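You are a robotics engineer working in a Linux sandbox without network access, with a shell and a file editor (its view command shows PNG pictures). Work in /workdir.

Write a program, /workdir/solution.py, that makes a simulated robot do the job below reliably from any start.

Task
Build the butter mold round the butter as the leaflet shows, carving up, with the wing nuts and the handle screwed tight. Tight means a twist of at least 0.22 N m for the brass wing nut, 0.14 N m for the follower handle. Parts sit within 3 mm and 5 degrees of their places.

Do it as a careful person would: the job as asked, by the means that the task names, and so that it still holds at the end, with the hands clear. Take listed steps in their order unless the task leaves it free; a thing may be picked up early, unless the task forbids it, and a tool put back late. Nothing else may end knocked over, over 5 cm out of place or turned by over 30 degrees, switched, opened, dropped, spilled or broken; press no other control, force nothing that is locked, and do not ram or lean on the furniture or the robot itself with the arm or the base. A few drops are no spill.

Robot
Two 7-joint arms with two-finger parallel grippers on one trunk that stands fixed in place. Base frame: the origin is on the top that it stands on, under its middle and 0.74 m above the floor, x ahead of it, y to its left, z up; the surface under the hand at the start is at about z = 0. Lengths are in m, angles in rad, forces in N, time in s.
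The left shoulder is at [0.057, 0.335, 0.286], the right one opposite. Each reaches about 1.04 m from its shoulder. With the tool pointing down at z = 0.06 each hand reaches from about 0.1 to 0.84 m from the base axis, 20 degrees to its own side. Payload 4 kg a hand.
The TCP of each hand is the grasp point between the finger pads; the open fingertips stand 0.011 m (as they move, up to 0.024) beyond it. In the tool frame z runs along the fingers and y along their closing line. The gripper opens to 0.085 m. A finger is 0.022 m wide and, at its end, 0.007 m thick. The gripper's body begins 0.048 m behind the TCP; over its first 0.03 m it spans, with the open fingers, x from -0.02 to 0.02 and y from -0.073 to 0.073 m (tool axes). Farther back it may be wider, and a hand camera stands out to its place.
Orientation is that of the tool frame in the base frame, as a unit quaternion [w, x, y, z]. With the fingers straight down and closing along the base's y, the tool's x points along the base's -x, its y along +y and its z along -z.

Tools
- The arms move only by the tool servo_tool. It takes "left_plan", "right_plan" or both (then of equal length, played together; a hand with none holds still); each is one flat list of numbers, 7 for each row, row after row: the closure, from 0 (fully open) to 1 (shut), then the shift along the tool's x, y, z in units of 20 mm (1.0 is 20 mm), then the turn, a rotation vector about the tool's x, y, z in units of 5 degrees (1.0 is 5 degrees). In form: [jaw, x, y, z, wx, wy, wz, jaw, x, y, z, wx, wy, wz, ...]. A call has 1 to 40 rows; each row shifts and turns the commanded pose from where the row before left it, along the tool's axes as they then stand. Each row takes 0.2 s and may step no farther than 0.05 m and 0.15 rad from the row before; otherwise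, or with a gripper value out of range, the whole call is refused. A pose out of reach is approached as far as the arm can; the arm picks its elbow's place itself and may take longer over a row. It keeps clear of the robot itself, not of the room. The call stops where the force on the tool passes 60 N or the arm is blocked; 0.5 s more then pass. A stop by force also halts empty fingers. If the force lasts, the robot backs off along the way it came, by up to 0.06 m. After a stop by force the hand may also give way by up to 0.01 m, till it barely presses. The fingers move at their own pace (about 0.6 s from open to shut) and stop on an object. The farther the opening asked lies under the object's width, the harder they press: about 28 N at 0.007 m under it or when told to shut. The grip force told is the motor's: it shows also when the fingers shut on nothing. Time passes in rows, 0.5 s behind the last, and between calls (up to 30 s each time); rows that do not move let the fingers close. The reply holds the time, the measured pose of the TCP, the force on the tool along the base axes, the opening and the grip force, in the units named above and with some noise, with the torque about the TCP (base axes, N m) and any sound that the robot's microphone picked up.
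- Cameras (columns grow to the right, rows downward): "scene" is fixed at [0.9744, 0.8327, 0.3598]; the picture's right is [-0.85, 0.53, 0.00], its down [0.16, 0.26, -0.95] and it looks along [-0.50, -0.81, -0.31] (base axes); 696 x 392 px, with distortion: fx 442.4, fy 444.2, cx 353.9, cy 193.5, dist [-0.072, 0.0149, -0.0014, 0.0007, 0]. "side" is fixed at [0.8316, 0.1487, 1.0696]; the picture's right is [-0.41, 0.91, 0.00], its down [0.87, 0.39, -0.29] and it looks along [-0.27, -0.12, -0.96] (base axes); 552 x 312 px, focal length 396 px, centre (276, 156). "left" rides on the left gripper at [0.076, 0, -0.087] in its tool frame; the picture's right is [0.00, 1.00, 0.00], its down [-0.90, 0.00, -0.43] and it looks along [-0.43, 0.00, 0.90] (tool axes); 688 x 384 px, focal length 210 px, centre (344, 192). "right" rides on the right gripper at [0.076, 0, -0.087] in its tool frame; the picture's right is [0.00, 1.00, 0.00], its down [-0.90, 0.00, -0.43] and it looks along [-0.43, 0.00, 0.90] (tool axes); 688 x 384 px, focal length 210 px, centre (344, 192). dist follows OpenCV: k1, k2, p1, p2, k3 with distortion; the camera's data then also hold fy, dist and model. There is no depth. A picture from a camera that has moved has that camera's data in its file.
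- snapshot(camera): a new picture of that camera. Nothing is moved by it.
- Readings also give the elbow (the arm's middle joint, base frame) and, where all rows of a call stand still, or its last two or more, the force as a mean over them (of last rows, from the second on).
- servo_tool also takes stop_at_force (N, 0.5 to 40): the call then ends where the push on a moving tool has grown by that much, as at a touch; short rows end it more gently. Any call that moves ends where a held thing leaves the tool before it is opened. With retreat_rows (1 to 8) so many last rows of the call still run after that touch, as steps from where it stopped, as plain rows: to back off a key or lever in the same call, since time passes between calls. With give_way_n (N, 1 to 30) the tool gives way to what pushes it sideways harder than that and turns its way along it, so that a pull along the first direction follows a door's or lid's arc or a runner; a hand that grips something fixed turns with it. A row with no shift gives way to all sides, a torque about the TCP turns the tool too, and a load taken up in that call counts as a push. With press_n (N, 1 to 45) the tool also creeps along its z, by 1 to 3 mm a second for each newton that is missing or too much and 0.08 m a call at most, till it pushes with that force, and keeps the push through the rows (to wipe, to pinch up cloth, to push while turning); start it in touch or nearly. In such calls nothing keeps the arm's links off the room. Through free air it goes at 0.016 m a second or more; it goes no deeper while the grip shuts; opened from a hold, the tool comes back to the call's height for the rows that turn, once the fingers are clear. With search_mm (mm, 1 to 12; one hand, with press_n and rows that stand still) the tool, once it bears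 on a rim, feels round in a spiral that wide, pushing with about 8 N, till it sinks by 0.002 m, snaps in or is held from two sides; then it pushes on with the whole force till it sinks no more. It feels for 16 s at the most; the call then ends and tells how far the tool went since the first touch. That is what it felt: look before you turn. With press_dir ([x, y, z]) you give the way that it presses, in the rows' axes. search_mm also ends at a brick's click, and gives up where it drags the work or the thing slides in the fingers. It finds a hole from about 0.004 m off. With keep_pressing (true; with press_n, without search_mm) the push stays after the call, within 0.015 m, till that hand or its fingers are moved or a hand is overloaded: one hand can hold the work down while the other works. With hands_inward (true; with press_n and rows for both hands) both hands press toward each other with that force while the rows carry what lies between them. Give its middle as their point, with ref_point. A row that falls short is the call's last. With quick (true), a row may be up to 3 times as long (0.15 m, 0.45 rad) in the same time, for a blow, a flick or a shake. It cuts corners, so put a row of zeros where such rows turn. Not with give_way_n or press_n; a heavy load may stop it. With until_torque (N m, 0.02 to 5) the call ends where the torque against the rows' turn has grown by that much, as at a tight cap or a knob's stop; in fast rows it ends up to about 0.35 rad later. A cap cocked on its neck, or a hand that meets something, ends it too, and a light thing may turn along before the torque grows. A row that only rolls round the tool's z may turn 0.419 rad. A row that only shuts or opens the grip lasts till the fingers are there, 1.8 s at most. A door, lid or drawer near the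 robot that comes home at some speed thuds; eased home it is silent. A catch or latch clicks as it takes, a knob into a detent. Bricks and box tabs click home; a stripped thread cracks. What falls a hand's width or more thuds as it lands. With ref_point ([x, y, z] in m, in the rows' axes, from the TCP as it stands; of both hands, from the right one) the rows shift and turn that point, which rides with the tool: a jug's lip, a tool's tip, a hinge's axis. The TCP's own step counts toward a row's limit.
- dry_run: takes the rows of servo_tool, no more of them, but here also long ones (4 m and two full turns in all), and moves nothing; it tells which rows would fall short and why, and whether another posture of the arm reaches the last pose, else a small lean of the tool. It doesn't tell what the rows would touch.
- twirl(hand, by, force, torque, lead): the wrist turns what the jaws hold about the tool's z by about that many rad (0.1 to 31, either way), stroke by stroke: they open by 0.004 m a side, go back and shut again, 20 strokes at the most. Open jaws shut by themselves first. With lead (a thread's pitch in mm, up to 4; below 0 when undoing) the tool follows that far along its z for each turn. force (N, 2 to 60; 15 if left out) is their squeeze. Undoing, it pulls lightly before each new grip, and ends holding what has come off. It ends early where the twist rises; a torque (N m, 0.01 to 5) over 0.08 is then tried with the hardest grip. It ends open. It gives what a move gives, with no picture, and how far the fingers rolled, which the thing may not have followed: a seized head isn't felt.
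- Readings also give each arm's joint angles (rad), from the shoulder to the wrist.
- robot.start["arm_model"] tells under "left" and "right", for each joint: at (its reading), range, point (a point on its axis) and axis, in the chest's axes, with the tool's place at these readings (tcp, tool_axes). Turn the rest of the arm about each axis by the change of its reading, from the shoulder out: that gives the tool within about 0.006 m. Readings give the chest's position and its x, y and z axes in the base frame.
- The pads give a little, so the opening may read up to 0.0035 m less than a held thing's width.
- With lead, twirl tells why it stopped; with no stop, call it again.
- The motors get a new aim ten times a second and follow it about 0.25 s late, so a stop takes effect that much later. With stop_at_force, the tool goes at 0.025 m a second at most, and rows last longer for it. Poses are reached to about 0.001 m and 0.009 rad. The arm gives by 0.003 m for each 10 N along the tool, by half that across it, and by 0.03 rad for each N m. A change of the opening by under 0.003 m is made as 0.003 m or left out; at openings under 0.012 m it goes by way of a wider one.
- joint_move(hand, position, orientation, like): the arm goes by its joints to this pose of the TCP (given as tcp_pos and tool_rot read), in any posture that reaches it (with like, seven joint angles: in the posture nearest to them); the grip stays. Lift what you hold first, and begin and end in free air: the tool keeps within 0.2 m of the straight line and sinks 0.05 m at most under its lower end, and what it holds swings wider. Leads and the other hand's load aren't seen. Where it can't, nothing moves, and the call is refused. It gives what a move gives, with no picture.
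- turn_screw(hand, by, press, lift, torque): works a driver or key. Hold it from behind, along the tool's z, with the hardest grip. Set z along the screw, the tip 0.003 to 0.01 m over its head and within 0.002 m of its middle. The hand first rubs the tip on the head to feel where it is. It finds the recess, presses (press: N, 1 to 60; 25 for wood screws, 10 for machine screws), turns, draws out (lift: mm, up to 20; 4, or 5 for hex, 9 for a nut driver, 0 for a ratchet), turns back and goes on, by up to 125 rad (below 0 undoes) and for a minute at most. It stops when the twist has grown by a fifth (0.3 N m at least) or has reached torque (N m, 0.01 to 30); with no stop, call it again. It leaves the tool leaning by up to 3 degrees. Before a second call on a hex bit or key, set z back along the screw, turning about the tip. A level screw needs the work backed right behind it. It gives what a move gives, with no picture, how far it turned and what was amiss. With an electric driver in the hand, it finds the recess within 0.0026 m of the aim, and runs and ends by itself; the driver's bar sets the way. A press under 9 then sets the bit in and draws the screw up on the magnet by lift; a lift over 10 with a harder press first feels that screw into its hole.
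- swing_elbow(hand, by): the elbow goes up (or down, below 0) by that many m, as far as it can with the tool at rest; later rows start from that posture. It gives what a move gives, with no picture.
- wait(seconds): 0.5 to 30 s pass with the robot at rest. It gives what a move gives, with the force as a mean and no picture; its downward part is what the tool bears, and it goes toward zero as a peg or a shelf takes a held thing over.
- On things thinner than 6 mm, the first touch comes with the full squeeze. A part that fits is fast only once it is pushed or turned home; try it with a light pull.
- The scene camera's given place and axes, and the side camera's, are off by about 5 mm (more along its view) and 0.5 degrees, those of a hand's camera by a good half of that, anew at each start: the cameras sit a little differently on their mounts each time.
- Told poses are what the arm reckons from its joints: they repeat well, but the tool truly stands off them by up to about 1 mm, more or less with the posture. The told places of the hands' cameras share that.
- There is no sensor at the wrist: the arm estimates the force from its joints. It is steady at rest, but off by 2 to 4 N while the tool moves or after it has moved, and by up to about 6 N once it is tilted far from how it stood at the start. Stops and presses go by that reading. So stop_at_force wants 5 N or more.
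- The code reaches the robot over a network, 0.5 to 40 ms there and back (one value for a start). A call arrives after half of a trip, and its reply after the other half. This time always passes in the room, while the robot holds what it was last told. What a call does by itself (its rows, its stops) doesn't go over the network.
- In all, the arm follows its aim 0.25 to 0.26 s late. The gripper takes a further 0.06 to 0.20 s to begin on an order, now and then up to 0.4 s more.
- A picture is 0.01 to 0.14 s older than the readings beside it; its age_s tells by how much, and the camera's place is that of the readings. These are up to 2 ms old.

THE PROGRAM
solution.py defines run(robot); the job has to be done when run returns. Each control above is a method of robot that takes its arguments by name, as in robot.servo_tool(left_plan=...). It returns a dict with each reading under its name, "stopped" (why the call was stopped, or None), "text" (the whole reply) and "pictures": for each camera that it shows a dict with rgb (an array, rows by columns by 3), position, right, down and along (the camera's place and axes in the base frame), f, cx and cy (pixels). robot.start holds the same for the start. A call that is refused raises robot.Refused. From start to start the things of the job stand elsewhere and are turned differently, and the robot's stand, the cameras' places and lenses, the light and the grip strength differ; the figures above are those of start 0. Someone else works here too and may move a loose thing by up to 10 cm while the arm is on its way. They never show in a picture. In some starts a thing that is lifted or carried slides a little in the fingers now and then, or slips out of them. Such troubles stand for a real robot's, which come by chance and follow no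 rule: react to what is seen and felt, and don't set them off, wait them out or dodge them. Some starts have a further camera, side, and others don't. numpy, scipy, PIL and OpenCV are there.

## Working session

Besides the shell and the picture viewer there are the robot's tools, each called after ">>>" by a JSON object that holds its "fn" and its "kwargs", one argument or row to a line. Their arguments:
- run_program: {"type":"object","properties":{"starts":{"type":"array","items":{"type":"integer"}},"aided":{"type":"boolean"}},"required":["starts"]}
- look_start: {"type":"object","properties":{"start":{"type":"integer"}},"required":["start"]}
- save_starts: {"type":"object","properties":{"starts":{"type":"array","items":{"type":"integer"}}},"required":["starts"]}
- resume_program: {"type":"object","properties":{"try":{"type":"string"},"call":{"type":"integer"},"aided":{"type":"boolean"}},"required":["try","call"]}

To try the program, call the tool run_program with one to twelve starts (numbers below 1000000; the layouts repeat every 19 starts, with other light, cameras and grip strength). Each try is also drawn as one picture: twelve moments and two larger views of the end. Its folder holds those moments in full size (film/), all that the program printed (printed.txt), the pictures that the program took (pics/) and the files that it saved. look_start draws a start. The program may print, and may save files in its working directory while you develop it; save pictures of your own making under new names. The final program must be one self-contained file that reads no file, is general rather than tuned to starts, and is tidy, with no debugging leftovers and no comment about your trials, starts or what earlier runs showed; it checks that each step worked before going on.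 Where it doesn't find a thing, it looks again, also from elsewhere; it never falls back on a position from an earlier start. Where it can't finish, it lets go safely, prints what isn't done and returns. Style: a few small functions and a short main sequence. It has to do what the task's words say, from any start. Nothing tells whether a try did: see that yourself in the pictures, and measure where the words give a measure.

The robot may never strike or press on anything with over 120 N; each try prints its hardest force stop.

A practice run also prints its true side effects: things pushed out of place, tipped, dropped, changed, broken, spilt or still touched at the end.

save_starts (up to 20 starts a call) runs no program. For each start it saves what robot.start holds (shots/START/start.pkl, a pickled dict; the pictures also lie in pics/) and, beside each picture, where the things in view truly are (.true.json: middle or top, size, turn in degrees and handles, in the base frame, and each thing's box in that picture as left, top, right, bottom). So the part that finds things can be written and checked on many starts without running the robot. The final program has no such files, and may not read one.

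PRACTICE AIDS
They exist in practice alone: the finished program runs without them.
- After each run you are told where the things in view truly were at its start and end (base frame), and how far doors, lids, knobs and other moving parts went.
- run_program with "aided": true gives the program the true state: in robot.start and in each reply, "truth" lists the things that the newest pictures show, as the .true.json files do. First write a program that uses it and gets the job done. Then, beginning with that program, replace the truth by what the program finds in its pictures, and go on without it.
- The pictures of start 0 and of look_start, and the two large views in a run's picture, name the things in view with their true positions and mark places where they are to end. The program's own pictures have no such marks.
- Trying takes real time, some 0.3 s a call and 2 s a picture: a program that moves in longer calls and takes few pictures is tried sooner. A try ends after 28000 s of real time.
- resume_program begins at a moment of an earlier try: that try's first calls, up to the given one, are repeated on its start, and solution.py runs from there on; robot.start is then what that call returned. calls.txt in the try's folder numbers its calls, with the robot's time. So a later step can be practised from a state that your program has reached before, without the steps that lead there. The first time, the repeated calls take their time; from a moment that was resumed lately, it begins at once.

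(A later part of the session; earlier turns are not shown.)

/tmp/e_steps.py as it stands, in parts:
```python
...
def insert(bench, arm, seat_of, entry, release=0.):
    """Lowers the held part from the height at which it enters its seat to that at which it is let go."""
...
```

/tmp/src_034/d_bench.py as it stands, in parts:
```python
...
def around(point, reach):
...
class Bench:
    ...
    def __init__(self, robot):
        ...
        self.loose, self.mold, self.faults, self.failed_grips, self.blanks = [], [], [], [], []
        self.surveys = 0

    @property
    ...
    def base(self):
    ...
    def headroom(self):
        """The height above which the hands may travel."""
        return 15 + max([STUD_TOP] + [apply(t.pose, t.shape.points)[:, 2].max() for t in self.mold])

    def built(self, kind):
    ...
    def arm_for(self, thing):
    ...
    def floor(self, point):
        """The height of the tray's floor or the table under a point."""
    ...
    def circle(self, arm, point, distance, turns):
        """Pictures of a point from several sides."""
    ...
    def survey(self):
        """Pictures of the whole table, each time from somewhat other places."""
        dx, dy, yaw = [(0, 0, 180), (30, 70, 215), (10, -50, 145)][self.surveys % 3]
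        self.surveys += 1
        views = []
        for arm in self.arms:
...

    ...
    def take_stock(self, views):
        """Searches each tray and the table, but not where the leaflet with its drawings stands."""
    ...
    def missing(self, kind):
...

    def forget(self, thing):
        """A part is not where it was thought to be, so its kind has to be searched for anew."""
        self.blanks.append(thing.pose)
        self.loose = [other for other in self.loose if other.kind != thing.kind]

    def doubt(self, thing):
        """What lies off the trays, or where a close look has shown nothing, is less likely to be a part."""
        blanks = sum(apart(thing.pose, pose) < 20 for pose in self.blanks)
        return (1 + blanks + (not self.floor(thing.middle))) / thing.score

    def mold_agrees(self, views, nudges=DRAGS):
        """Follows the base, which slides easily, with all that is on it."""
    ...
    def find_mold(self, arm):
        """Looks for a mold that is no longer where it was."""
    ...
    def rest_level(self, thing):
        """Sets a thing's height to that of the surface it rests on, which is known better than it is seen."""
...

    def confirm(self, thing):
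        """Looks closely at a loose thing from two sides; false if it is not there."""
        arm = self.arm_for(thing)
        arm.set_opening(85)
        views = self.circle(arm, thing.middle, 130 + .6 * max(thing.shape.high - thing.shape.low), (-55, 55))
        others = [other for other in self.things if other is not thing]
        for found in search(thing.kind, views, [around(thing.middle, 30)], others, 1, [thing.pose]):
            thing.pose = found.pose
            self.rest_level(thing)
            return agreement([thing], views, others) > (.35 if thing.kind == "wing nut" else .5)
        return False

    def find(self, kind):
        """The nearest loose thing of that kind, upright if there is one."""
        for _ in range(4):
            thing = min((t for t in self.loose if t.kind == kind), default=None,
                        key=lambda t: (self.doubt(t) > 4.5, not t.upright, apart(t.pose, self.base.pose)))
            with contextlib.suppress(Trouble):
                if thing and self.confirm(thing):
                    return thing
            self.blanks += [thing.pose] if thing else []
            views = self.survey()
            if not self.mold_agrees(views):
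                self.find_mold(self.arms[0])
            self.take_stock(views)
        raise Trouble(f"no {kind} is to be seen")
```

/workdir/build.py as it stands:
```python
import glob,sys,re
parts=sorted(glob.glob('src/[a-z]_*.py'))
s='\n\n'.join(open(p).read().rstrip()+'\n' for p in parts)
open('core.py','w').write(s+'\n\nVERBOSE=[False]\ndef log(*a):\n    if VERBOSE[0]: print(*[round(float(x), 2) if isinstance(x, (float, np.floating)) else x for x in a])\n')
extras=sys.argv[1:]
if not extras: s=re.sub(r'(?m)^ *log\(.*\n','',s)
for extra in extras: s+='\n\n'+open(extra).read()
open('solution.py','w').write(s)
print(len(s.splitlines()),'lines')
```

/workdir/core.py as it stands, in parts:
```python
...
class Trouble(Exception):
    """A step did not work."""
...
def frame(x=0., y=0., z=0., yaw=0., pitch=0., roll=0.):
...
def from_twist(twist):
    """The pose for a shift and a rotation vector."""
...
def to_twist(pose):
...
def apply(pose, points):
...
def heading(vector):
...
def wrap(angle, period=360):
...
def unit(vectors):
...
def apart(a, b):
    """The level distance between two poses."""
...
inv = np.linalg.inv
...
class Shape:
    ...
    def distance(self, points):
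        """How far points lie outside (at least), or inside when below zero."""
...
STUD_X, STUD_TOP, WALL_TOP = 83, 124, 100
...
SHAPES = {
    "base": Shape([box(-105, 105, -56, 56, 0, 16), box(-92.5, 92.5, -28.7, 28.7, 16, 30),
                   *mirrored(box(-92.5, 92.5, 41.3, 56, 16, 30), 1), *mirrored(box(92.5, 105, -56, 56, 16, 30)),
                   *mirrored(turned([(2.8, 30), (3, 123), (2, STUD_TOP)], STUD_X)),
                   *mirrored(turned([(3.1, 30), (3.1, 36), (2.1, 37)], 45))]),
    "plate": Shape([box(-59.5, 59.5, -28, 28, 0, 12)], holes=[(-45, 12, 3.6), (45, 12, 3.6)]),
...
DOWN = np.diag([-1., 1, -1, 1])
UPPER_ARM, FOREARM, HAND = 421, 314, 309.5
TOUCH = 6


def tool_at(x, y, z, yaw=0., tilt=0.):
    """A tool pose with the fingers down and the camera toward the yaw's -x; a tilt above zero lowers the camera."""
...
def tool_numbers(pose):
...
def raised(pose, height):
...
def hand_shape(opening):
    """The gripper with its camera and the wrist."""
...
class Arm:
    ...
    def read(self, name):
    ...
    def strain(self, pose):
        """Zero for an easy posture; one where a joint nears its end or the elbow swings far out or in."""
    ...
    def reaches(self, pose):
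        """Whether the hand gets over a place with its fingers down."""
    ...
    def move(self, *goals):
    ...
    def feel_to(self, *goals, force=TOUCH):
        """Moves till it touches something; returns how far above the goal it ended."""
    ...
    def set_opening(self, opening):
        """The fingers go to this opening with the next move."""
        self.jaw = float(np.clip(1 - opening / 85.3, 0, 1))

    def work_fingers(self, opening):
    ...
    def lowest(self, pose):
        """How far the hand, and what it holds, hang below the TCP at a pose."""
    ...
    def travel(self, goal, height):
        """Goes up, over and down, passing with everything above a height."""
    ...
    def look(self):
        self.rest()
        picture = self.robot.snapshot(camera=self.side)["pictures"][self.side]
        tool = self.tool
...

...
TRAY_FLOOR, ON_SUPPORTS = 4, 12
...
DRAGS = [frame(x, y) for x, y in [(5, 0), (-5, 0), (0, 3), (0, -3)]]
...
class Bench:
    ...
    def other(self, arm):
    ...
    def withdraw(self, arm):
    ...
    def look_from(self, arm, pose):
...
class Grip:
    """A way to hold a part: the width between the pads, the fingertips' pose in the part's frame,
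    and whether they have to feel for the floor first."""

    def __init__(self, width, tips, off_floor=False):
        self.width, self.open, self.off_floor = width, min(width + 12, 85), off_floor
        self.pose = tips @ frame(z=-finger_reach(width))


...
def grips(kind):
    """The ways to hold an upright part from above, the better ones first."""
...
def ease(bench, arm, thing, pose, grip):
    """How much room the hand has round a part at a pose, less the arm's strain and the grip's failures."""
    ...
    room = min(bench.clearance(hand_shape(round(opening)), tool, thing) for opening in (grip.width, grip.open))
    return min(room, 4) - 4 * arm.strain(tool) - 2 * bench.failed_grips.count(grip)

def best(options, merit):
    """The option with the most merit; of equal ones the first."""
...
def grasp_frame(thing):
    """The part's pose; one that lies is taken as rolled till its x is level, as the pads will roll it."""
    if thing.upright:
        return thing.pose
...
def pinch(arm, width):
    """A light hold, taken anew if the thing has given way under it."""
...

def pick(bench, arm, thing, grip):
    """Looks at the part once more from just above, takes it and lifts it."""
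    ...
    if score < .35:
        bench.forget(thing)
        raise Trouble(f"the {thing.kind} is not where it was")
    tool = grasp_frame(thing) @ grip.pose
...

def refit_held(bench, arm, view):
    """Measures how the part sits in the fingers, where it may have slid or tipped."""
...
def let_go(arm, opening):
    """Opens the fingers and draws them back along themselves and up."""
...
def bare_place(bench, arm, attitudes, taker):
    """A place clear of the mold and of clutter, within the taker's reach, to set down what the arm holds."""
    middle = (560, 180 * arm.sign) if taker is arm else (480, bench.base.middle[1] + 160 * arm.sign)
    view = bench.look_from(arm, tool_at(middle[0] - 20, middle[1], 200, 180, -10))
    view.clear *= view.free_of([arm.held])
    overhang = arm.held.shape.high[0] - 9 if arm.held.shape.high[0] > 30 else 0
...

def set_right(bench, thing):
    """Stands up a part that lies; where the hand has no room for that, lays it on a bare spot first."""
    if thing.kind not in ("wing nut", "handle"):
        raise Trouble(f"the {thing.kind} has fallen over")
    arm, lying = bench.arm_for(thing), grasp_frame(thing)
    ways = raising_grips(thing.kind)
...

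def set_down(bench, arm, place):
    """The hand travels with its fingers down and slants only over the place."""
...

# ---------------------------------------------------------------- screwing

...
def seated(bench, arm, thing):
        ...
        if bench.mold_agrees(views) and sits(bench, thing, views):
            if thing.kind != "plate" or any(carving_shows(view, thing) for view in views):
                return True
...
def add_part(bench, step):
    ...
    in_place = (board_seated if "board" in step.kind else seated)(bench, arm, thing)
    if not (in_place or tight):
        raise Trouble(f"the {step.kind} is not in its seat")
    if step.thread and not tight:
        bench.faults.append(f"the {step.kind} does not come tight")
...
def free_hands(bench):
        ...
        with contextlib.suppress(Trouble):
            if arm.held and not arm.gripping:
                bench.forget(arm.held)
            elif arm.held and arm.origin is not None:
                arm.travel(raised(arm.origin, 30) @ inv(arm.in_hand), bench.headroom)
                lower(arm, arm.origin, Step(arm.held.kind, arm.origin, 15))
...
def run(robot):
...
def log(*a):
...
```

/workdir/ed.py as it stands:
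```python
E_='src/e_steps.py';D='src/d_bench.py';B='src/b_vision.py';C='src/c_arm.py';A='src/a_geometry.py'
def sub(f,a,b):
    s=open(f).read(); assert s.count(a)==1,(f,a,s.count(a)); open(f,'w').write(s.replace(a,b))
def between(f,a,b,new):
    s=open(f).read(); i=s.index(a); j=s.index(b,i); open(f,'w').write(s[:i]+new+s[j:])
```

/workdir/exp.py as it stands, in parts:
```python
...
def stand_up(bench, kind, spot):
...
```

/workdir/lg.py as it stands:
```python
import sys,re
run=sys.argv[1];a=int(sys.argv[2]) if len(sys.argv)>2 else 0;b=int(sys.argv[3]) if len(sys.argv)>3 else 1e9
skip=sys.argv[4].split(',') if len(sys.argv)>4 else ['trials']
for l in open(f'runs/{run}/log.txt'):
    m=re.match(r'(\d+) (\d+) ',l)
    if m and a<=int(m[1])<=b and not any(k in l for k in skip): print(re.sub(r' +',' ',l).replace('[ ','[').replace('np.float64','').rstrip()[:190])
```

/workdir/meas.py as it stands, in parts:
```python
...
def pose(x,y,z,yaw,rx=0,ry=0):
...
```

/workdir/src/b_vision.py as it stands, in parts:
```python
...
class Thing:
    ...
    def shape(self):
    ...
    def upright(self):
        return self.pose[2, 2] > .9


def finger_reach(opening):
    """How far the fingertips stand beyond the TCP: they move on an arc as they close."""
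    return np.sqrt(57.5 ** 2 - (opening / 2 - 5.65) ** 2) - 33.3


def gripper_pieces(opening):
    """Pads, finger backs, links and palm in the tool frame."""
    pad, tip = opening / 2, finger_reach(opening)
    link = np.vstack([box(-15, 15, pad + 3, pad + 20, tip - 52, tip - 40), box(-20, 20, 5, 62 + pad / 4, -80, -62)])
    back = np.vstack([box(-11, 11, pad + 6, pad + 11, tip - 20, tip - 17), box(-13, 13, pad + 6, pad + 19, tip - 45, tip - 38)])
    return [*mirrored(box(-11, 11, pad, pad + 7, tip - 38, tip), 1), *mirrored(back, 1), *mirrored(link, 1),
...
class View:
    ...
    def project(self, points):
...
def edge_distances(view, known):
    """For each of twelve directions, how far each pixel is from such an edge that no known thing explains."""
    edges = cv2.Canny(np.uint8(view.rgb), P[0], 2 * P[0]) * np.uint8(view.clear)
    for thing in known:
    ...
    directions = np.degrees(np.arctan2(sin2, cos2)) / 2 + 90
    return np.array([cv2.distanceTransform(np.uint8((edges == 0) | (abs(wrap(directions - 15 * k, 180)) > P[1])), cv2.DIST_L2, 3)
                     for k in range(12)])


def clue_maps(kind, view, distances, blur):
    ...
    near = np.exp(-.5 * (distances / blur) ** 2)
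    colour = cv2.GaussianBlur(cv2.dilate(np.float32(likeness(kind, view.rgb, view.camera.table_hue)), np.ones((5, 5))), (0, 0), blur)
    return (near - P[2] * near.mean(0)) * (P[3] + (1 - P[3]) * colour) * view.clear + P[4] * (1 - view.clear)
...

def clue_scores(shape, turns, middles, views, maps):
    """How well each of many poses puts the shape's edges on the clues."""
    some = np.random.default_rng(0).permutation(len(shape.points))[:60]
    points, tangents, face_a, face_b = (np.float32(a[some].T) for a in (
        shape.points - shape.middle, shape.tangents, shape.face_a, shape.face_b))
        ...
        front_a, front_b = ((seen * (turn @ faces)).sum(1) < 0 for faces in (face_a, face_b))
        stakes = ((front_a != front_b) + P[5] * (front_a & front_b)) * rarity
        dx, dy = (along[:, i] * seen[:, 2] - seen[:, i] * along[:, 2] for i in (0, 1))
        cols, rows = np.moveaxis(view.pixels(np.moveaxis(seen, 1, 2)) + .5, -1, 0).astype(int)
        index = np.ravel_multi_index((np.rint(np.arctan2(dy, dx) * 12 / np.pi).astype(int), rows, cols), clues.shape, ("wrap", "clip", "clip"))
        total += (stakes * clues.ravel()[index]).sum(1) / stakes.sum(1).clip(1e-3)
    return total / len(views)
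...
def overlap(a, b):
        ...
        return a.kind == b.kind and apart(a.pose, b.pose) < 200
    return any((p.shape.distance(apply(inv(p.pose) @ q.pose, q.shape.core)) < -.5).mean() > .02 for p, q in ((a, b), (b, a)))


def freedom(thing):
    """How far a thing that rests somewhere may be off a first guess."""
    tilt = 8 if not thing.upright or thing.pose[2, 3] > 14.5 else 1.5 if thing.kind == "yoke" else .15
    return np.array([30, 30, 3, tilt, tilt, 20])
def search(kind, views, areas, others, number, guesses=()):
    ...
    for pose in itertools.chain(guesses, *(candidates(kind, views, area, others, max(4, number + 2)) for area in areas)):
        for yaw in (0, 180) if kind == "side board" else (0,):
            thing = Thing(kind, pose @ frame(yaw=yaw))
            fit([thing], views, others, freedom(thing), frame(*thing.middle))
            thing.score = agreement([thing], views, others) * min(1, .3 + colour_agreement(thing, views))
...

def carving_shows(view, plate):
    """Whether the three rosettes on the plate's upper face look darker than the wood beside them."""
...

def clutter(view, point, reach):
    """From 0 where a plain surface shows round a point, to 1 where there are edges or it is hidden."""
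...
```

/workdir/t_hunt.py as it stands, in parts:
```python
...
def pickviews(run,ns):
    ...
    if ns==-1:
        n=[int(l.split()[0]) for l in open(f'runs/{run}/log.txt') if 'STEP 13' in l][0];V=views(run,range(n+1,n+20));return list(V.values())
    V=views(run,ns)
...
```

```bash
cd /workdir && cp -r src /tmp/src_035pre && python - <<'E'
from ed import *
sub(B,'''    some = np.random.default_rng(0).permutation(len(shape.points))[:60]
''','''    spread_out = np.unique(shape.points // (max(shape.high - shape.low) / 20), axis=0, return_index=True)[1]
    some = np.random.default_rng(0).permutation(spread_out)[:60]
''')
E
python build.py >/dev/null; ls -la /tmp/hunt.pkl; time OMP_NUM_THREADS=1 timeout 500 python t_h3.py
```

```text
-rw-r--r-- 1 agent agent 170917869 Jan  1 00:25 /tmp/hunt.pkl
0 plate 17s rank [0 1] true 0.51 0.56 0.53 ghost 0.36 0.36 0.31 [392.  46.  39.]
1 follower 18s rank [0 7] true 0.41 0.41 0.36 ghost 0.28 0.28 0.26 [371. -32. 150.]
2 follower 19s rank [0] true 0.36 0.40 0.36 ghost 0.34 0.35 0.33 [335. 106.  31.]
3 yoke 17s rank [0 1] true 0.45 0.49 0.44 ghost 0.22 0.25 0.26 [603. 387.  58.]
4 side board 16s rank [6] true 0.33 0.31 0.29 ghost 0.31 0.33 0.31 [334.  81.  89.]
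5 follower 17s rank [] true 0.42 0.33 0.21 ghost 0.37 0.36 0.31 [345.  76.  57.]
6 end board 18s rank [0] true 0.35 0.36 0.30 ghost 0.35 0.34 0.30 [ 616. -286.   46.]
7 side board 19s rank [0 1] true 0.38 0.39 0.31 ghost 0.33 0.31 0.26 [ 362. -125.   90.]
real	1m18.158s
user	2m20.417s
sys	0m9.449s
```

```bash
cd /workdir
python - <<'E'
from ed import *
# geometry
s=open(A).read()
open(A,'w').write(s.rstrip()+'''

# The block by which a part can be held from any side: the height of its middle, and its half sizes.
BLOCKS = {
    "plate": (6, (59.5, 28, 6)),
    "butter": (26, (55, 26, 26)),
    "side board": (42, (92, 6, 42)),
    "end board": (35, (32.5, 6, 35)),
    "yoke": (24, (56, 9, 8)),
    "follower": (8, (59.5, 28, 8)),
}
''')
sub(B,'''        return self.pose[2, 2] > .9
''','''        return self.pose[2, 2] > .9

    def flipped(self, turn):
        middle = frame(z=BLOCKS[self.kind][0])
        return self.pose @ middle @ turn @ inv(middle)

    def face_up(self):
        """Of the poses that give the same outline, takes the most upright."""
        if self.kind == "butter":
            self.pose = max((self.flipped(frame(roll=roll)) for roll in (0, 90, 180, 270)), key=lambda pose: pose[2, 2])
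        elif self.kind in BLOCKS and self.kind != "yoke" and self.pose[2, 2] < -.5:
            self.pose = self.flipped(frame(pitch=180))
''')
sub(B,'cv2.Canny(np.uint8(view.rgb), P[0], 2 * P[0])','cv2.Canny(np.uint8(view.rgb), 20, 40)')
sub(B,'''    return np.array([cv2.distanceTransform(np.uint8((edges == 0) | (abs(wrap(directions - 15 * k, 180)) > P[1])), cv2.DIST_L2, 3)
                     for k in range(12)])
''','''    blanks = ((edges == 0) | (abs(wrap(directions - way, 180)) > 14) for way in range(0, 180, 15))
    return np.array([cv2.distanceTransform(np.uint8(blank), cv2.DIST_L2, 3) for blank in blanks])
''')
between(B,'    colour = cv2.GaussianBlur(cv2.dilate(np.float32(likeness(kind','def clue_scores','''    colour = cv2.dilate(np.float32(likeness(kind, view.rgb, view.camera.table_hue)), np.ones((5, 5)))
    colour = cv2.GaussianBlur(colour, (0, 0), blur)
    return (near - .7 * near.mean(0)) * (1 + colour) / 2 * view.clear + .15 * (1 - view.clear)


''')
sub(B,'P[5] * (front_a','.4 * (front_a')
sub(B,'''        index = np.ravel_multi_index((np.rint(np.arctan2(dy, dx) * 12 / np.pi).astype(int), rows, cols), clues.shape, ("wrap", "clip", "clip"))
''','''        ways = np.rint(np.arctan2(dy, dx) * 12 / np.pi).astype(int)
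        index = np.ravel_multi_index((ways, rows, cols), clues.shape, ("wrap", "clip", "clip"))
''')
sub(B,'''    return any((p.shape.distance(apply(inv(p.pose) @ q.pose, q.shape.core)) < -.5).mean() > .02 for p, q in ((a, b), (b, a)))
''','''    return any((p.shape.distance(apply(inv(p.pose) @ q.pose, q.shape.core)) < -.5).mean() > .02
               for p, q in ((a, b), (b, a)) if q.kind != "base")
''')
sub(B,'''    tilt = 8 if not thing.upright or thing.pose[2, 3] > 14.5 else''','''    tilt = 8 if thing.pose[2, 2] < .999 or thing.pose[2, 3] > 14.5 else''')
sub(B,'''        for yaw in (0, 180) if kind == "side board" else (0,):
            thing = Thing(kind, pose @ frame(yaw=yaw))
''','''        half_hidden = kind == "wing nut" and pose[2, 2] > .9  # Its round hub may be all that was matched.
        for yaw in range(0, 180, 30) if half_hidden else (0, 180) if kind == "side board" else (0,):
            thing = Thing(kind, pose @ frame(yaw=yaw))
            thing.face_up()
''')
sub(B,'''            thing = Thing(kind, pose @ frame(yaw=yaw))
''','''            thing = Thing(kind, pose @ frame(yaw=yaw))
''')
between(B,'def carving_shows','def clutter','''def top_shows(view, thing):
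    """Whether the plate's three rosettes, or the follower's screw, look darker than the wood beside them."""
    if thing.kind == "plate":
        spots = [(x + dx, y, 12) for x in (-23, 0, 23) for dx, y in itertools.product((-4.5, 4.5), (-4.5, 4.5))]
    else:
        spots = list(itertools.product((-1, 1), (-1, 1), (18, 21, 24)))
    wood = [(x, np.sign(y) * 15.3, 2 * BLOCKS[thing.kind][0]) for x, y, _ in spots]
    dark, light = (sample(view.rgb, view.project(apply(thing.pose, points))).sum(-1) for points in (spots, wood))
    log("top", np.median(dark / light))
    return np.median(dark / light) < .85


''')
# bench
sub(D,'''        self.surveys = 0
''','''        self.searches, self.lost, self.in_work = 0, {}, None
''')
sub(D,'''        return 15 + max([STUD_TOP] + [apply(t.pose, t.shape.points)[:, 2].max() for t in self.mold])
''','''        resting = [thing for thing in self.things if all(thing is not arm.held for arm in self.arms)]
        return 15 + max([STUD_TOP] + [apply(t.pose, t.shape.points)[:, 2].max() for t in resting])
''')
sub(D,'''[self.surveys % 3]
        self.surveys += 1
''','''[self.searches % 3]
        self.searches += 1
''')
between(D,'    def forget(self, thing):','    def doubt','''    def forget(self, thing):
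        """A part is not where it was thought to be: it is to be looked for round there and everywhere, by turns."""
        self.blanks.append(thing.pose)
        self.loose = [other for other in self.loose if other is not thing]
        self.lost.setdefault(thing.kind, [thing, None])

''')
between(D,'    def confirm(self, thing):','    def find(self','''    def confirm(self, thing):
        """Looks closely at a loose thing from two sides; false if it is not there."""
        arm = self.arm_for(thing)
        arm.set_opening(85)
        views = self.circle(arm, thing.middle, 130 + .6 * max(thing.shape.high - thing.shape.low), (-55, 55))
        others = [other for other in self.things if other is not thing]
        found = search(thing.kind, views, [around(thing.middle, 30)], others, 1, [thing.pose])
        if not found:
            return False
        thing.pose = found[0].pose
        self.rest_level(thing)
        if thing.kind in ONE_SIDED and thing.kind in self.lost and thing.pose[2, 2] > .7:
            if not any(top_shows(view, thing) for view in views):
                thing.pose = thing.flipped(frame(pitch=180))
        log("confirm", to_twist(thing.pose), agreement([thing], views, others))
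        return agreement([thing], views, others) > (.35 if thing.kind == "wing nut" else .45)

    def look_round(self, lost):
        """Looks from all round the place where a part got away, for however it has come to lie."""
        point, arm = np.r_[lost.middle[:2], 40], self.arm_for(lost)
        arm.set_opening(85)
        self.searches += 1
        views = self.circle(arm, point, 290, np.arange(-140, 121, 65) + 20 * (self.searches % 3 - 1))
        if apart(lost.pose, self.base.pose) < 250 and not self.mold_agrees(views):
            self.find_mold(arm)
        guesses = [lost.pose, *tumbled(lost.kind, views, point, self.things)]
        found = search(lost.kind, views, [around(point, 130)], self.things, 3, guesses)
        if found:
            self.in_work = min(found, key=lambda thing: self.doubt(thing, off_tray=0))
            self.loose.append(self.in_work)

    def look_for(self, kind):
        """Searches where a missing part was last seen, or else the whole table."""
        if self.searches > 16:
            raise Trouble("all searches were in vain")
        turns = self.lost.get(kind, [None])
        turns.append(turns.pop(0))
        if turns[-1]:
            return self.look_round(turns[-1])
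        views = self.survey()
        if not self.mold_agrees(views):
            self.find_mold(self.arms[0])
        self.take_stock(views)

''')
s=open(D).read();i=s.index('    def find(self, kind):')
open(D,'w').write(s[:i]+'''    def find(self, kind):
        """A loose part of that kind, seen from close by: the one in work, or else the handiest."""
        for _ in range(7):
            with contextlib.suppress(Trouble):
                if self.missing(kind) and (kind in self.lost or all(t.kind != kind for t in self.loose)):
                    self.look_for(kind)
                thing = min((t for t in self.loose if t.kind == kind), default=None, key=lambda t: (
                    t is not self.in_work, self.doubt(t) > 4.5, not t.upright, apart(t.pose, self.base.pose)))
                if thing and self.confirm(thing):
                    self.in_work = thing
                    return thing
                if thing:
                    self.forget(thing)
        raise Trouble(f"no {kind} is to be seen")
''')
sub(D,'''    def doubt(self, thing):''','''    def doubt(self, thing, off_tray=1):''')
sub(D,'''        return (1 + blanks + (not self.floor(thing.middle))) / thing.score''','''        return (1 + blanks + off_tray * (not self.floor(thing.middle))) / thing.score''')
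sub(D,'''TABLE = ''','''ONE_SIDED = "plate", "follower"
TABLE = ''')
E
sed -n '/def forget/,/def mold_agrees/p' src/d_bench.py
```

```text
    def forget(self, thing):
        """A part is not where it was thought to be: it is to be looked for round there and everywhere, by turns."""
        self.blanks.append(thing.pose)
        self.loose = [other for other in self.loose if other is not thing]
        self.lost.setdefault(thing.kind, [thing, None])

    def doubt(self, thing, off_tray=1):
        """What lies off the trays, or where a close look has shown nothing, is less likely to be a part."""
        blanks = sum(apart(thing.pose, pose) < 20 for pose in self.blanks)
        return (1 + blanks + off_tray * (not self.floor(thing.middle))) / thing.score

    def mold_agrees(self, views, nudges=DRAGS):
```

```bash
cd /workdir && python - <<'E'
from ed import *
between(D,'    def forget(self, thing):','    def doubt','''    def forget(self, thing):
        """A part has got away: it is to be looked for round its last place and all over the table, by turns."""
        self.loose = [other for other in self.loose if other is not thing]
        self.lost.setdefault(thing.kind, [None]).insert(0, thing)

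    def not_there(self, thing):
        """A close look has shown nothing: the part was moved, or it was something else."""
        self.blanks.append(thing.pose)
        self.loose.remove(thing)
        self.lost.setdefault(thing.kind, [thing, None])

''')
sub(D,'''                    self.in_work = thing
                    return thing
                if thing:
                    self.forget(thing)
''','''                    self.in_work = thing
                    if not self.missing(kind):
                        self.lost.pop(kind, None)
                    return thing
                if thing:
                    self.not_there(thing)
''')
sub(D,'''        if thing.kind in ONE_SIDED and thing.kind in self.lost and thing.pose[2, 2] > .7:
            if not any(top_shows(view, thing) for view in views):
                thing.pose = thing.flipped(frame(pitch=180))
''','''        if thing.kind in ONE_SIDED and thing.pose[2, 2] > .7 and not any(top_shows(view, thing) for view in views):
            thing.pose = thing.flipped(frame(pitch=180))
''')
sub(E_,'''        bench.forget(thing)
        raise Trouble(f"the {thing.kind} is not where it was")''','''        bench.not_there(thing)
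        raise Trouble(f"the {thing.kind} is not where it was")''')
E
python build.py; cat > /tmp/t.py <<'E'
from dv import *
import glob,re,core
from multiprocessing import Pool
def one(run):
    L=open(f'runs/{run}/log.txt').read().splitlines();out=run[4:]
    ns=[int(l.split()[0]) for l in open(f'runs/{run}/calls.log') if ' snapshot ' in l]
    for kind in ('plate','follower'):
        p=[int(l.split()[0]) for l in L if f' pick {kind} ' in l][:1]
        s=[int(l.split()[0]) for l in L if f' sits {kind} ' in l][:1]
        if not p: continue
        i=ns.index(p[0]);want=ns[i-2:i+1]+s;V=views(run,want)
        t=[t for t in V[p[0]].things if t.kind==kind][0];R=[]
        core.log=lambda *a:R.append(a[1])
        for n in want[:3]: top_shows(V[n],t)
        for n in s:
            v=V[n];t=Thing(kind,v.mold[0].pose@frame(z=30 if kind=='plate' else 94));core.log=lambda *a:0
            refit([t],[v],v.mold,(1,1,.15,.1,.1,1),t.pose);core.log=lambda *a:R.append(a[1]);top_shows(v,t)
        out+=f'  {kind} '+' '.join('%.2f'%r for r in R)
    return out
cv2.setNumThreads(1)
for r in sorted(glob.glob('runs/03[14]_*')): print(one(r[5:]))
E
OMP_NUM_THREADS=1 timeout 550 python - < /tmp/t.py
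```

```text
1578 lines
start114  plate 0.65 0.63 0.63 0.57  follower 0.46 0.48 0.50 0.44
start115  plate 0.65 0.62 0.66 0.62  follower 1.03 1.15 0.92 0.38
start116  plate 0.65 0.63 0.64 0.62  follower 0.46 0.48 0.59 0.43
start117  plate 0.67 0.68 0.64 0.64  follower 0.47 0.52 0.59 0.44
start118  plate 0.68 0.65 0.71 0.67  follower 0.47 0.41 0.51 0.42
start125
start129  plate 0.67 0.68 0.64 0.77
start131  plate 0.65 0.64 0.64 0.59  follower 0.46 0.49 0.49 0.43
start132  plate 0.64 0.64 0.65 0.61
start141  plate 0.65 0.65 0.63 0.62
start143  plate 0.65 0.64 0.66 0.62  follower 1.00 1.04 1.03
start148  plate 0.65 0.64 0.61 0.59  follower 0.45 0.44 0.39 0.52
start129  plate 0.67 0.68 0.64 0.61  follower 0.44 0.47 0.44 0.99
start132  plate 0.64 0.65 0.63 0.62  follower 0.44 0.48 0.52 0.43
start141  plate 0.64 0.64 0.62 0.60
start143  plate 0.66 0.66 0.62 0.62  follower 0.50 0.49 0.52 0.40
start157  plate 0.66 0.66 0.73 1.03
start158  plate 0.65 0.65 0.62 0.62
start159  plate 0.66 0.67 0.62 0.66  follower 0.43 0.53 0.57 0.44
start161  plate 0.65 0.65 0.63 0.63  follower 0.41 0.50 0.66 0.35
start163  plate 0.65 0.57 0.61 0.62  follower 0.44 0.43 0.54 0.35
start164  plate 0.65 0.67 0.65 0.62  follower 0.41 0.44 0.58 0.47
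start166  plate 0.64 0.66 0.61 0.59  follower 0.39 0.45 0.47
start168  plate 0.63 0.65 0.61 0.61  follower 0.41 0.42 0.60 0.38
```

```bash
cd /workdir && python - <<'E'
from ed import *
sub(E_,'''    and whether they have to feel for the floor first."""

    def __init__(self, width, tips, off_floor=False):
        self.width, self.open, self.off_floor = width, min(width + 12, 85), off_floor
''','''    whether they have to feel for the floor first, and how much it falls short of a firm hold."""

    def __init__(self, width, tips, off_floor=False, weakness=0):
        self.width, self.open, self.off_floor, self.weakness = width, min(width + 12, WIDE_OPEN), off_floor, weakness
''')
sub(E_,'''    return min(room, 4) - 4 * arm.strain(tool) - 2 * bench.failed_grips.count(grip)''','''    return min(room, 4) - 4 * arm.strain(tool) - 2 * bench.failed_grips.count(grip) - grip.weakness''')
sub(C,'TOUCH = 6\n','TOUCH, WIDE_OPEN = 6, 85.3\n')
sub(C,'1 - opening / 85.3','1 - opening / WIDE_OPEN')
sub(E_,'''    """The part's pose; one that lies is taken as rolled till its x is level, as the pads will roll it."""
    if thing.upright:''','''    """The part's pose; a round one that lies is taken as rolled till its x is level, as the pads will roll it."""
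    if thing.upright or thing.kind in BLOCKS:''')
between(E_,'def pick(bench','def refit_held','''def close_on(arm, thing, grip, tool):
    """Grips a part whose grip lies at that tool pose; the pads centre it between them."""
    if thing.kind == "butter":
        pinch(arm, grip.width)
    else:
        arm.work_fingers(grip.width - 8)
    off = to_twist(inv(arm.tool) @ tool) * (1, 0, not grip.off_floor, 0, 1, 0)
    arm.held, arm.grip, arm.in_hand = thing, grip, from_twist(off) @ inv(grip.pose)
    log("width", arm.opening, arm.read("finger_force"))


def edge_over(arm, tool, grip):
    """Over a part that barely fits, one finger goes down first and nudges it against its pad."""
    tip = tool @ frame(y=grip.open / 2, z=finger_reach(grip.width))
    poses = [tip @ frame(0, y, z, roll=8) @ inv(tip) @ tool for y, z in [(3, -20), (3, -2), (-2.5, -2)]]
    arm.feel_to(*poses)
    return tool @ frame(y=-2.2)


def pick(bench, arm, thing, grip):
    """Looks at the part once more from just above, takes it and lifts it."""
    def backed(tool, distance):
        return tool @ frame(z=-distance) if thing.kind in BLOCKS else raised(tool, distance)

    arm.set_opening(max(grip.open, 50))
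    view = bench.look_from(arm, backed(grasp_frame(thing) @ grip.pose, 45))
    was = thing.pose
    score = refit([thing], [view], bench.things, freedom(thing) * (.1, .1, .1, 1, 1, .15), frame(*thing.middle))
    log("pick", thing.kind, to_twist(thing.pose), to_twist(inv(was) @ thing.pose), score)
    if score < .35:
        bench.not_there(thing)
        raise Trouble(f"the {thing.kind} is not where it was")
    tool = grasp_frame(thing) @ grip.pose
    start = backed(tool, 45)
    arm.set_opening(grip.open)
    arm.move(raised(start, arm.aim[2, 3] - start[2, 3]))
    if grip.open < grip.width + 4:
        tool = edge_over(arm, tool, grip)
        gap = arm.feel_to(tool)
    else:
        gap = arm.feel_to(start, backed(tool, 20), raised(tool, -12 * grip.off_floor)) - 12 * grip.off_floor
    log("pick gap", gap, to_twist(inv(tool) @ arm.tool))
    bench.failed_grips.append(grip)
    if gap > 3 + 2.5 * grip.off_floor:
        raise Trouble(f"the fingers met something at the {thing.kind}")
    if grip.off_floor:
        tool = arm.tool
        arm.move(raised(tool, 1.5))
    close_on(arm, thing, grip, tool)
    arm.origin = thing.pose
    if not arm.gripping:
        bench.blanks.append(thing.pose)
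        raise Trouble(f"the fingers did not close on the {thing.kind}")
    bench.failed_grips.pop()
    arm.move(raised(arm.aim, 40))


''')
sub(E_,'''    view = bench.look_from(arm, tool_at(middle[0] - 20, middle[1], 200, 180, -10))
''','''    view = bench.look_from(arm, tool_at(middle[0] - 20, middle[1], max(200, bench.headroom + arm.lowest(DOWN)), 180, -10))
''')
sub(E_,'''def set_right(bench, thing):
    """Stands up a part that lies; where the hand has no room for that, lays it on a bare spot first."""
    if thing.kind not in ("wing nut", "handle"):
        raise Trouble(f"the {thing.kind} has fallen over")
''','''def stand_up(bench, thing):
    """Stands up a nut or the handle; where the hand has no room for that, lays it on a bare spot first."""
''')
between(E_,'def set_down(bench','# ---------------------------------------------------------------- screwing','''def slant_to(arm, goal, height):
    """Travels above a height with the fingers down, and slants them only over the goal."""
    x, y, z, yaw = tool_numbers(goal)[:4]
    z = max(z, height + arm.lowest(goal), height + arm.lowest(DOWN))
    arm.travel(tool_at(x, y, z, yaw), height)
    arm.move(raised(goal, z - goal[2, 3]))


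def set_down(bench, arm, place):
    down = place @ inv(arm.in_hand)
    slant_to(arm, raised(down, 70), bench.headroom)
    arm.move(raised(down, 20))
    gap = arm.feel_to(raised(down, -5))
    log("down gap", gap - 5, arm.read("joint angles"), arm.read("elbow"))
    let_go(arm, arm.grip.open + 2)
    arm.move(tool_at(*raised(arm.aim, 30)[:3, 3], tool_numbers(down)[3]))


def set_upright(bench, arm, taker):
    set_down(bench, arm, bare_place(bench, arm, [frame(yaw=yaw) for yaw in range(0, 360, 45)], taker))


def pass_on(bench, thing, taker):
    """Sets a part down where the other arm can take it."""
    arm = bench.other(taker)
    pick(bench, arm, thing, best(grips(thing.kind), lambda grip: ease(bench, arm, thing, thing.pose, grip)))
    set_upright(bench, arm, taker)


# ---------------------------------------------------------------- turning a part that has fallen

@functools.cache
def all_round_grips(kind):
    """Grips on a part's block from every side, straight or slanted."""
    height, half_sizes = BLOCKS[kind]
    ways = []
    for turn in Rotation.create_group("O").as_rotvec(degrees=True):
        axes = from_twist(np.r_[0, 0, height, turn])
        along, across, deep = abs(half_sizes @ axes[:3, :3]).round(1)
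        for x, slant in itertools.product(np.unique(np.linspace(-1, 1, 5) * np.clip(along - 14, 0, 45)), (0, 25, -25, 45, -45)):
            depth = min(2 * deep - 3 - 11 * abs(np.sin(np.radians(slant))), 18)
            grip = Grip(2 * across, axes @ frame(x, 0, depth - deep, pitch=slant), weakness=abs(x) / 45 + abs(slant) / 45)
            points = apply(inv(grip.pose), SHAPES[kind].points)
            if grip.width < WIDE_OPEN - 1 - abs(slant) and hand_shape(round(grip.width + 4)).distance(points).min() > 1.5:
                ways.append(grip)
    return ways


def meeting(giver, give, take):
    """The part's pose in the air at which both hands reach it from above, each from its own side."""
    up, side = -unit(give.pose[:3, 2] + take.pose[:3, 2]), unit(take.pose[:3, 2] - give.pose[:3, 2]) * giver.sign
    pose = frame(*MEETING_POINT)
    pose[:3, :3] = np.cross(side, up), side, up
    return pose @ frame(*-(give.pose[:3, 3] + take.pose[:3, 3]) / 2)


MEETING_POINT = 520, 0, 300


def meeting_ease(bench, giver, give, take):
    """How much room the hands have between them, less the arms' strain."""
    pose = meeting(giver, give, take)
    room = hand_shape(round(take.open)).distance(apply(inv(take.pose) @ give.pose, hand_shape(round(give.open)).points)).min()
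    return min(room - 18, 0) - 4 * giver.strain(pose @ give.pose) - 4 * bench.other(giver).strain(pose @ take.pose) - take.weakness


def hand_over(bench, giver, take):
    """The other hand takes the held part over in the air."""
    taker, thing = bench.other(giver), giver.held
    pose = meeting(giver, giver.grip, take)
    slant_to(giver, pose @ inv(giver.in_hand), bench.headroom)
    refit_held(bench, giver, giver.look())
    tool = thing.pose @ take.pose
    try:
        taker.set_opening(take.open)
        slant_to(taker, tool @ frame(z=-170), bench.headroom)
        taker.move(tool @ frame(z=-170), tool @ frame(z=-45))
        taker.feel_to(tool, force=10)
        close_on(taker, thing, take, tool)
        taker.origin = frame(560, 180 * taker.sign, TRAY_FLOOR)
    finally:
        free = giver if taker.gripping else taker
        free.held = None
        free.work_fingers((giver.grip if free is giver else take).open)
        free.move(free.aim @ frame(z=-170))
        bench.withdraw(free)
    if free is taker:
        raise Trouble(f"the other hand did not get the {thing.kind}")
    refit_held(bench, taker, taker.look())


def turn_upright(bench, thing):
    """Takes a part as it lies and sets it upright on a bare spot; by the other hand, if this one is not on its top."""
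    arm = bench.arm_for(thing)
    on_top = [grip for grip in all_round_grips(thing.kind) if grip.pose[2, 2] < -.7]
    merits = {grip: ease(bench, arm, thing, thing.pose, grip)
              for grip in all_round_grips(thing.kind) if (thing.pose @ grip.pose)[2, 2] < -.6}
    ways = [(give, take) for give in sorted(merits, key=merits.get)[-24:] for take in on_top
            if take is give or -.8 < give.pose[:3, 2] @ take.pose[:3, 2] < .7]
    if not ways:
        raise Trouble(f"the {thing.kind} cannot be taken as it lies")
    give, take = best(ways, lambda way: merits[way[0]] + (0 if way[0] is way[1] else meeting_ease(bench, arm, *way) - 2))
    log("turn", merits[give], give.width, tool_numbers(give.pose), take.width, tool_numbers(take.pose), tool_numbers(thing.pose @ give.pose))
    pick(bench, arm, thing, give)
    if take is not give:
        hand_over(bench, arm, take)
        arm = bench.other(arm)
    set_upright(bench, arm, arm)


def fetch(bench, kind, seat):
    """A loose part of that kind, seen standing upright, and an arm that reaches both it and its seat."""
    for _ in range(8):
        thing = bench.find(kind)
        near = bench.arm_for(thing)
        arm = max((near, bench.other(near)), key=lambda arm: arm.reaches(seat))
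        handy = max(ease(bench, near, thing, thing.pose, grip) for grip in grips(kind)) > -3
        log("fetch", kind, max(ease(bench, near, thing, thing.pose, grip) for grip in grips(kind)))
        if kind in BLOCKS and not (thing.upright and handy):
            turn_upright(bench, thing)
        elif not thing.upright:
            stand_up(bench, thing)
        elif arm is near or arm.reaches(thing.pose):
            return thing, arm
        else:
            pass_on(bench, thing, arm)
    raise Trouble(f"the {kind} does not stay upright")


''')
sub(E_,'''            if thing.kind != "plate" or any(carving_shows(view, thing) for view in views):''','''            if thing.kind not in ONE_SIDED or any(top_shows(view, thing) for view in views):''')
sub(E_,'''    if not (in_place or tight):
''','''    if not (in_place or tight):
        bench.forget(thing)
''')
sub(E_,'''            if arm.held and not arm.gripping:
                bench.forget(arm.held)
''','''            if arm.held and not arm.gripping:
                arm.held.pose = arm.tool @ arm.in_hand
                bench.forget(arm.held)
''')
E
grep -h " best " runs/034_*/log.txt | awk '$4==8||$4==2||$4==10||$4==16||$4==20||$4==4||$4==12{print $4, $5}' | sort -k2 -n | head -20; python lg.py 034_start159 560 2000 ' at ,trials' | tail -32
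```

```text
8 -7.98
2 -4.77
2 -3.2
8 -3.06
2 -1.56
8 -1.01
8 -0.94
2 -0.66
8 -0.09
8 0.11
20 0.13
4 0.36
8 0.44
8 0.72
16 3.7
8 3.84
8 3.88
8 3.88
8 3.95
8 3.95
667 1171 found handle 0.63 [641.8 201.26 17.68] -174.52 82.94
667 1171 best 8 4.0 0
670 1176 pick handle [645.4 174.99 16.48 3.83 -115.82 -130.89] [-1.17 0.01 -0.19 -0.01 0.09 -0.17] 0.93
672 1179 pick gap -0.51 [0.25 -0.81 0.45 0.24 0.25 -0.3 ]
673 1181 width 31.9 37.5
677 1187 best 40 4.0 0
680 1197 down gap 0.36 [-0.57 1.58 -1.32 1.01 0.45 1.31 1.66] [0.41 0.57 0.29]
689 1211 found handle 0.72 [619.46 179.65 30.2 ] 53.93 0.01
689 1211 best 12 4.0 0
692 1219 pick handle [619.39 181.26 3.79 0. -0.02 53.9 ] [1.26 1.01 -0.04 -0. -0.01 -0.03] 0.91
694 1223 pick gap -0.45 [-0. -0.77 0.45 -0.21 -0.09 0.01]
695 1225 width 31.7 37.8
699 1234 held [1.44 0.6 -1.16 -0.01 -1.8 0.01] 0.86 31.7
699 1234 mold [0.34 -0.92 -0.27 -0. -0. -0.25] 0.66
702 1239 held [-0.28 0. -0.28 -0. 0.05 0. ] 0.73 31.7
702 1239 mold [-0.42 0.07 0.06 0. 0. 0.05] 0.63
706 1246 lowered 7.21 2.01 [-2.3 -1.4 3.2]
770 1334 mold [0.79 0.74 0.36 0. -0. -0.33] 0.7
770 1334 sits handle [0.12 0.42 -0. -0. -0. 0.01] 0.74
770 1334 STEP 13
782 1353 mold [-0.66 -0.38 -0.18 -0.01 -0. 0. ] 0.6
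782 1353 sits side board [0.73 -0.2 -0.02 -0.01 0.01 -0.13] 0.69
782 1353 sits side board [0.19 0.08 0.01 0.01 -0.01 -0.19] 0.76
782 1353 sits end board [-2.33 -0.87 -0.79 0.01 -0.04 -0.47] 0.68
782 1353 sits end board [0.15 -1.54 -0.01 0.02 0. -0.54] 0.28
782 1353 sits yoke [-0.14 0.42 0. 0. 0. 1.06] 0.62
782 1353 sits yoke [-0.24 0.03 -0.05 -0.01 -0.02 0.2 ] 0.67
782 1353 sits wing nut [0.22 0.07 -0.02 -0. 0. 0.52] 0.55
782 1353 sits wing nut [-0.26 0.67 -0. 0. 0. 0.39] 0.54
782 1353 sits follower [1.84 -0.12 -0.06 0. 0.01 -0.95] 0.7
782 1353 sits handle [0.14 0.16 0.01 -0. -0. -0.03] 0.76
782 1353 STEP 14
```

```bash
cd /workdir && for r in 034_start159 031_start117; do grep -E "sits end|pressed|STEP [5-8]" runs/$r/log.txt | head -16| cut -c1-120; a=$(grep "STEP 5" runs/$r/log.txt | cut -d' ' -f1);b=$(grep "STEP 9" runs/$r/log.txt | cut -d' ' -f1); cat > /tmp/t.py <<E
from dv import *
V=views('$r',range($a,$b));last=None
for n,v in V.items():
    b_=[t for t in v.truth if t['name']=='mold base']
    if not b_: continue
    b_=b_[0];Bp=frame(*np.array(b_['centre'][:2])*1000,0,b_['yaw'])
    s=sorted(apply(inv(Bp),np.array(t['centre'])*1000).round(1).tolist() for t in v.truth if t['name']=='end board' and np.linalg.norm(np.array(t['centre'][:2])-b_['centre'][:2])<.08 and t['centre'][2]<.07)
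    if s!=last: print('   T',n,s)
    last=s
E
python - < /tmp/t.py; done
```

```text
137 265 pressed -0.02 0
170 326 pressed -0.02 0
175 330 STEP 5
203 379 pressed 0.07 0
208 383 sits end board [-0.84  0.41  0.   -0.01 -0.01  0.38] 0.94
208 383 STEP 6
236 433 pressed -0.03 0
241 437 sits end board [-1.86  0.32  0.15  0.05 -0.03  0.47] 0.95
243 444 pressed 0.07 1.86
249 449 sits end board [-0.74  0.14  0.   -0.   -0.01  0.17] 0.96
249 449 STEP 7
272 487 STEP 8
782 1353 sits end board [-2.33 -0.87 -0.79  0.01 -0.04 -0.47] 0.68
782 1353 sits end board [ 0.15 -1.54 -0.01  0.02  0.   -0.54] 0.28
   T 175 []
   T 208 [[-66.9, 0.5, 65.0]]
   T 241 [[-66.9, 0.5, 65.0], [66.4, 2.4, 65.0]]
134 254 pressed -0.12 0
168 308 pressed 0.18 0
173 312 STEP 5
202 361 pressed 0.17 0
207 365 sits end board [-2.83 -1.89 -0.01 -0.09 -0.13 -2.59] 0.87
216 384 sits end board [-3.61 -1.38 -0.2  -0.06  0.11 -2.76] 0.91
218 394 pressed 0.27 3.61
224 399 sits end board [-2.31 -1.39 -0.01 -0.07 -0.02 -2.48] 0.93
226 406 pressed -0.03 2.31
232 411 sits end board [-1.83 -1.14  0.05  0.   -0.01 -2.3 ] 0.92
234 418 pressed -0.13 1.83
240 423 sits end board [-1.86 -1.15  0.13 -0.08 -0.01 -2.29] 0.94
240 423 STEP 6
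268 474 pressed -0.03 0
273 478 sits end board [-0.38 -0.12 -0.    0.01 -0.   -0.12] 0.84
273 478 STEP 7
   T 173 []
   T 207 [[68.3, -4.6, 65.0]]
   T 224 [[68.4, -2.3, 65.0]]
   T 273 [[-66.6, 0.9, 65.0], [68.4, -2.3, 65.0]]
```

```bash
cd /workdir && cat > /tmp/t.py <<'E'
from dv import *
import glob,re,core
R=[]
for run in sorted(glob.glob('runs/03[14]_*')):
    run=run[5:];L=open(f'runs/{run}/log.txt').read().splitlines()
    end=[int(l.split()[0]) for l in L if 'STEP 7' in l]
    if not end: continue
    ns=[int(l.split()[0]) for l in L if ' sits end board' in l and int(l.split()[0])<=end[0]];V=views(run,ns)
    for n in ns:
        v=V[n];t=[t for t in v.loose if t.kind=='end board' and t.step][0]
        refit(v.mold,[v],v.things,(2,2,.3,.02,.02,2),v.mold[0].pose,DRAGS)
        seat=v.mold[0].pose@t.step[1]
        b_=[x for x in v.truth if x['name']=='mold base'][0];Bp=frame(*np.array(b_['centre'][:2])*1000,0,b_['yaw'])
        e=min((np.array(x['centre'])*1000 for x in v.truth if x['name']=='end board'),key=lambda c:np.linalg.norm(c[:2]-seat[:2,3]))
        if abs(wrap(b_['yaw']-heading(v.mold[0].pose[:,0])))>90: Bp=Bp@frame(yaw=180)
        Bp=frame(*Bp[:2,3],0,heading(v.mold[0].pose[:,0]))
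        true=apply(inv(Bp@t.step[1]),e)[0];row=[true]
        for sp in [(1,1,.15,.1,.1,1),(4,1,.15,.1,.1,2),(10,1,.15,.1,.1,2)]:
            t.pose=seat;refit([t],[v],v.things,sp,seat,[frame(x) for x in (0,3,-3)]);row.append((inv(seat)@t.pose)[0,3])
        R.append(row);print(run[4:],n,np.array(row))
R=np.array(R);print((R[:,1:]-R[:,:1]).std(0),[np.polyfit(R[:,0],R[:,i],1)[0] for i in (1,2,3)])
E
OMP_NUM_THREADS=1 timeout 550 python - < /tmp/t.py | tail -45
```

```text
start117 273 [-0.83 -0.37 -0.49 -0.5 ]
start118 207 [-0.03 -0.04 -0.04 -0.04]
start118 313 [-0.   -0.11 -0.12 -0.12]
start131 207 [0.96 0.62 0.8  0.84]
start131 238 [0.81 0.42 0.5  0.51]
start132 206 [2.71 2.05 2.07 2.1 ]
start132 214 [1.74 1.5  1.47 1.54]
start132 222 [1.69 0.59 0.89 0.92]
start132 255 [1.97 0.9  1.54 1.57]
start143 216 [-0.86 -1.53 -1.45 -1.47]
start143 224 [ 0.09 -0.63 -0.92 -0.93]
start143 255 [ 0.72 -0.07 -0.1  -0.1 ]
start148 205 [-2.1  -1.94 -1.9  -1.93]
start148 213 [-1.26 -1.84 -1.79 -1.81]
start148 221 [-1.26 -0.99 -1.44 -1.45]
start148 254 [-0.52 -0.96 -1.25 -1.28]
start129 304 [ 0.55 -0.61 -0.8  -0.82]
start129 337 [0.54 0.14 0.17 0.18]
start132 207 [-2.32 -1.81 -1.75 -1.96]
start132 215 [-1.35 -1.75 -1.64 -1.71]
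start132 223 [-0.26 -0.68 -1.14 -1.18]
start132 255 [ 0.57 -0.13 -0.17 -0.2 ]
start141 204 [-0.87 -0.25 -0.33 -0.32]
start141 237 [1.25 0.85 1.1  1.11]
start143 207 [ 0.21 -0.32 -0.38 -0.39]
start143 240 [ 0.08 -0.23 -0.28 -0.29]
start158 207 [1.39 0.76 1.31 1.34]
start158 240 [0.62 0.26 0.34 0.36]
start159 208 [-1.3  -0.82 -1.19 -1.22]
start159 241 [-1.67 -1.86 -1.89 -1.91]
start159 249 [-1.67 -0.79 -1.15 -1.18]
start161 203 [2.05 2.02 2.   2.04]
start161 211 [1.08 1.02 1.47 1.48]
start161 244 [0.2  0.17 0.23 0.21]
start163 247 [-0.02 -0.18 -0.22 -0.22]
start163 280 [0.04 0.57 0.71 0.71]
start164 207 [0.99 1.05 1.59 1.63]
start164 240 [1.57 0.78 1.   1.02]
start166 203 [-0.63 -0.47 -0.67 -0.69]
start166 236 [-1.99 -2.43 -2.4  -2.45]
start166 244 [-1.12 -1.66 -1.6  -1.62]
start166 252 [-1.21 -0.57 -0.91 -0.94]
start168 206 [0.93 0.52 0.71 0.74]
start168 239 [-0.02 -0.57 -0.71 -0.72]
[0.54 0.53 0.52] [np.float64(0.7512741196615206), np.float64(0.7972861468232496), np.float64(0.8185156161410542)]
```

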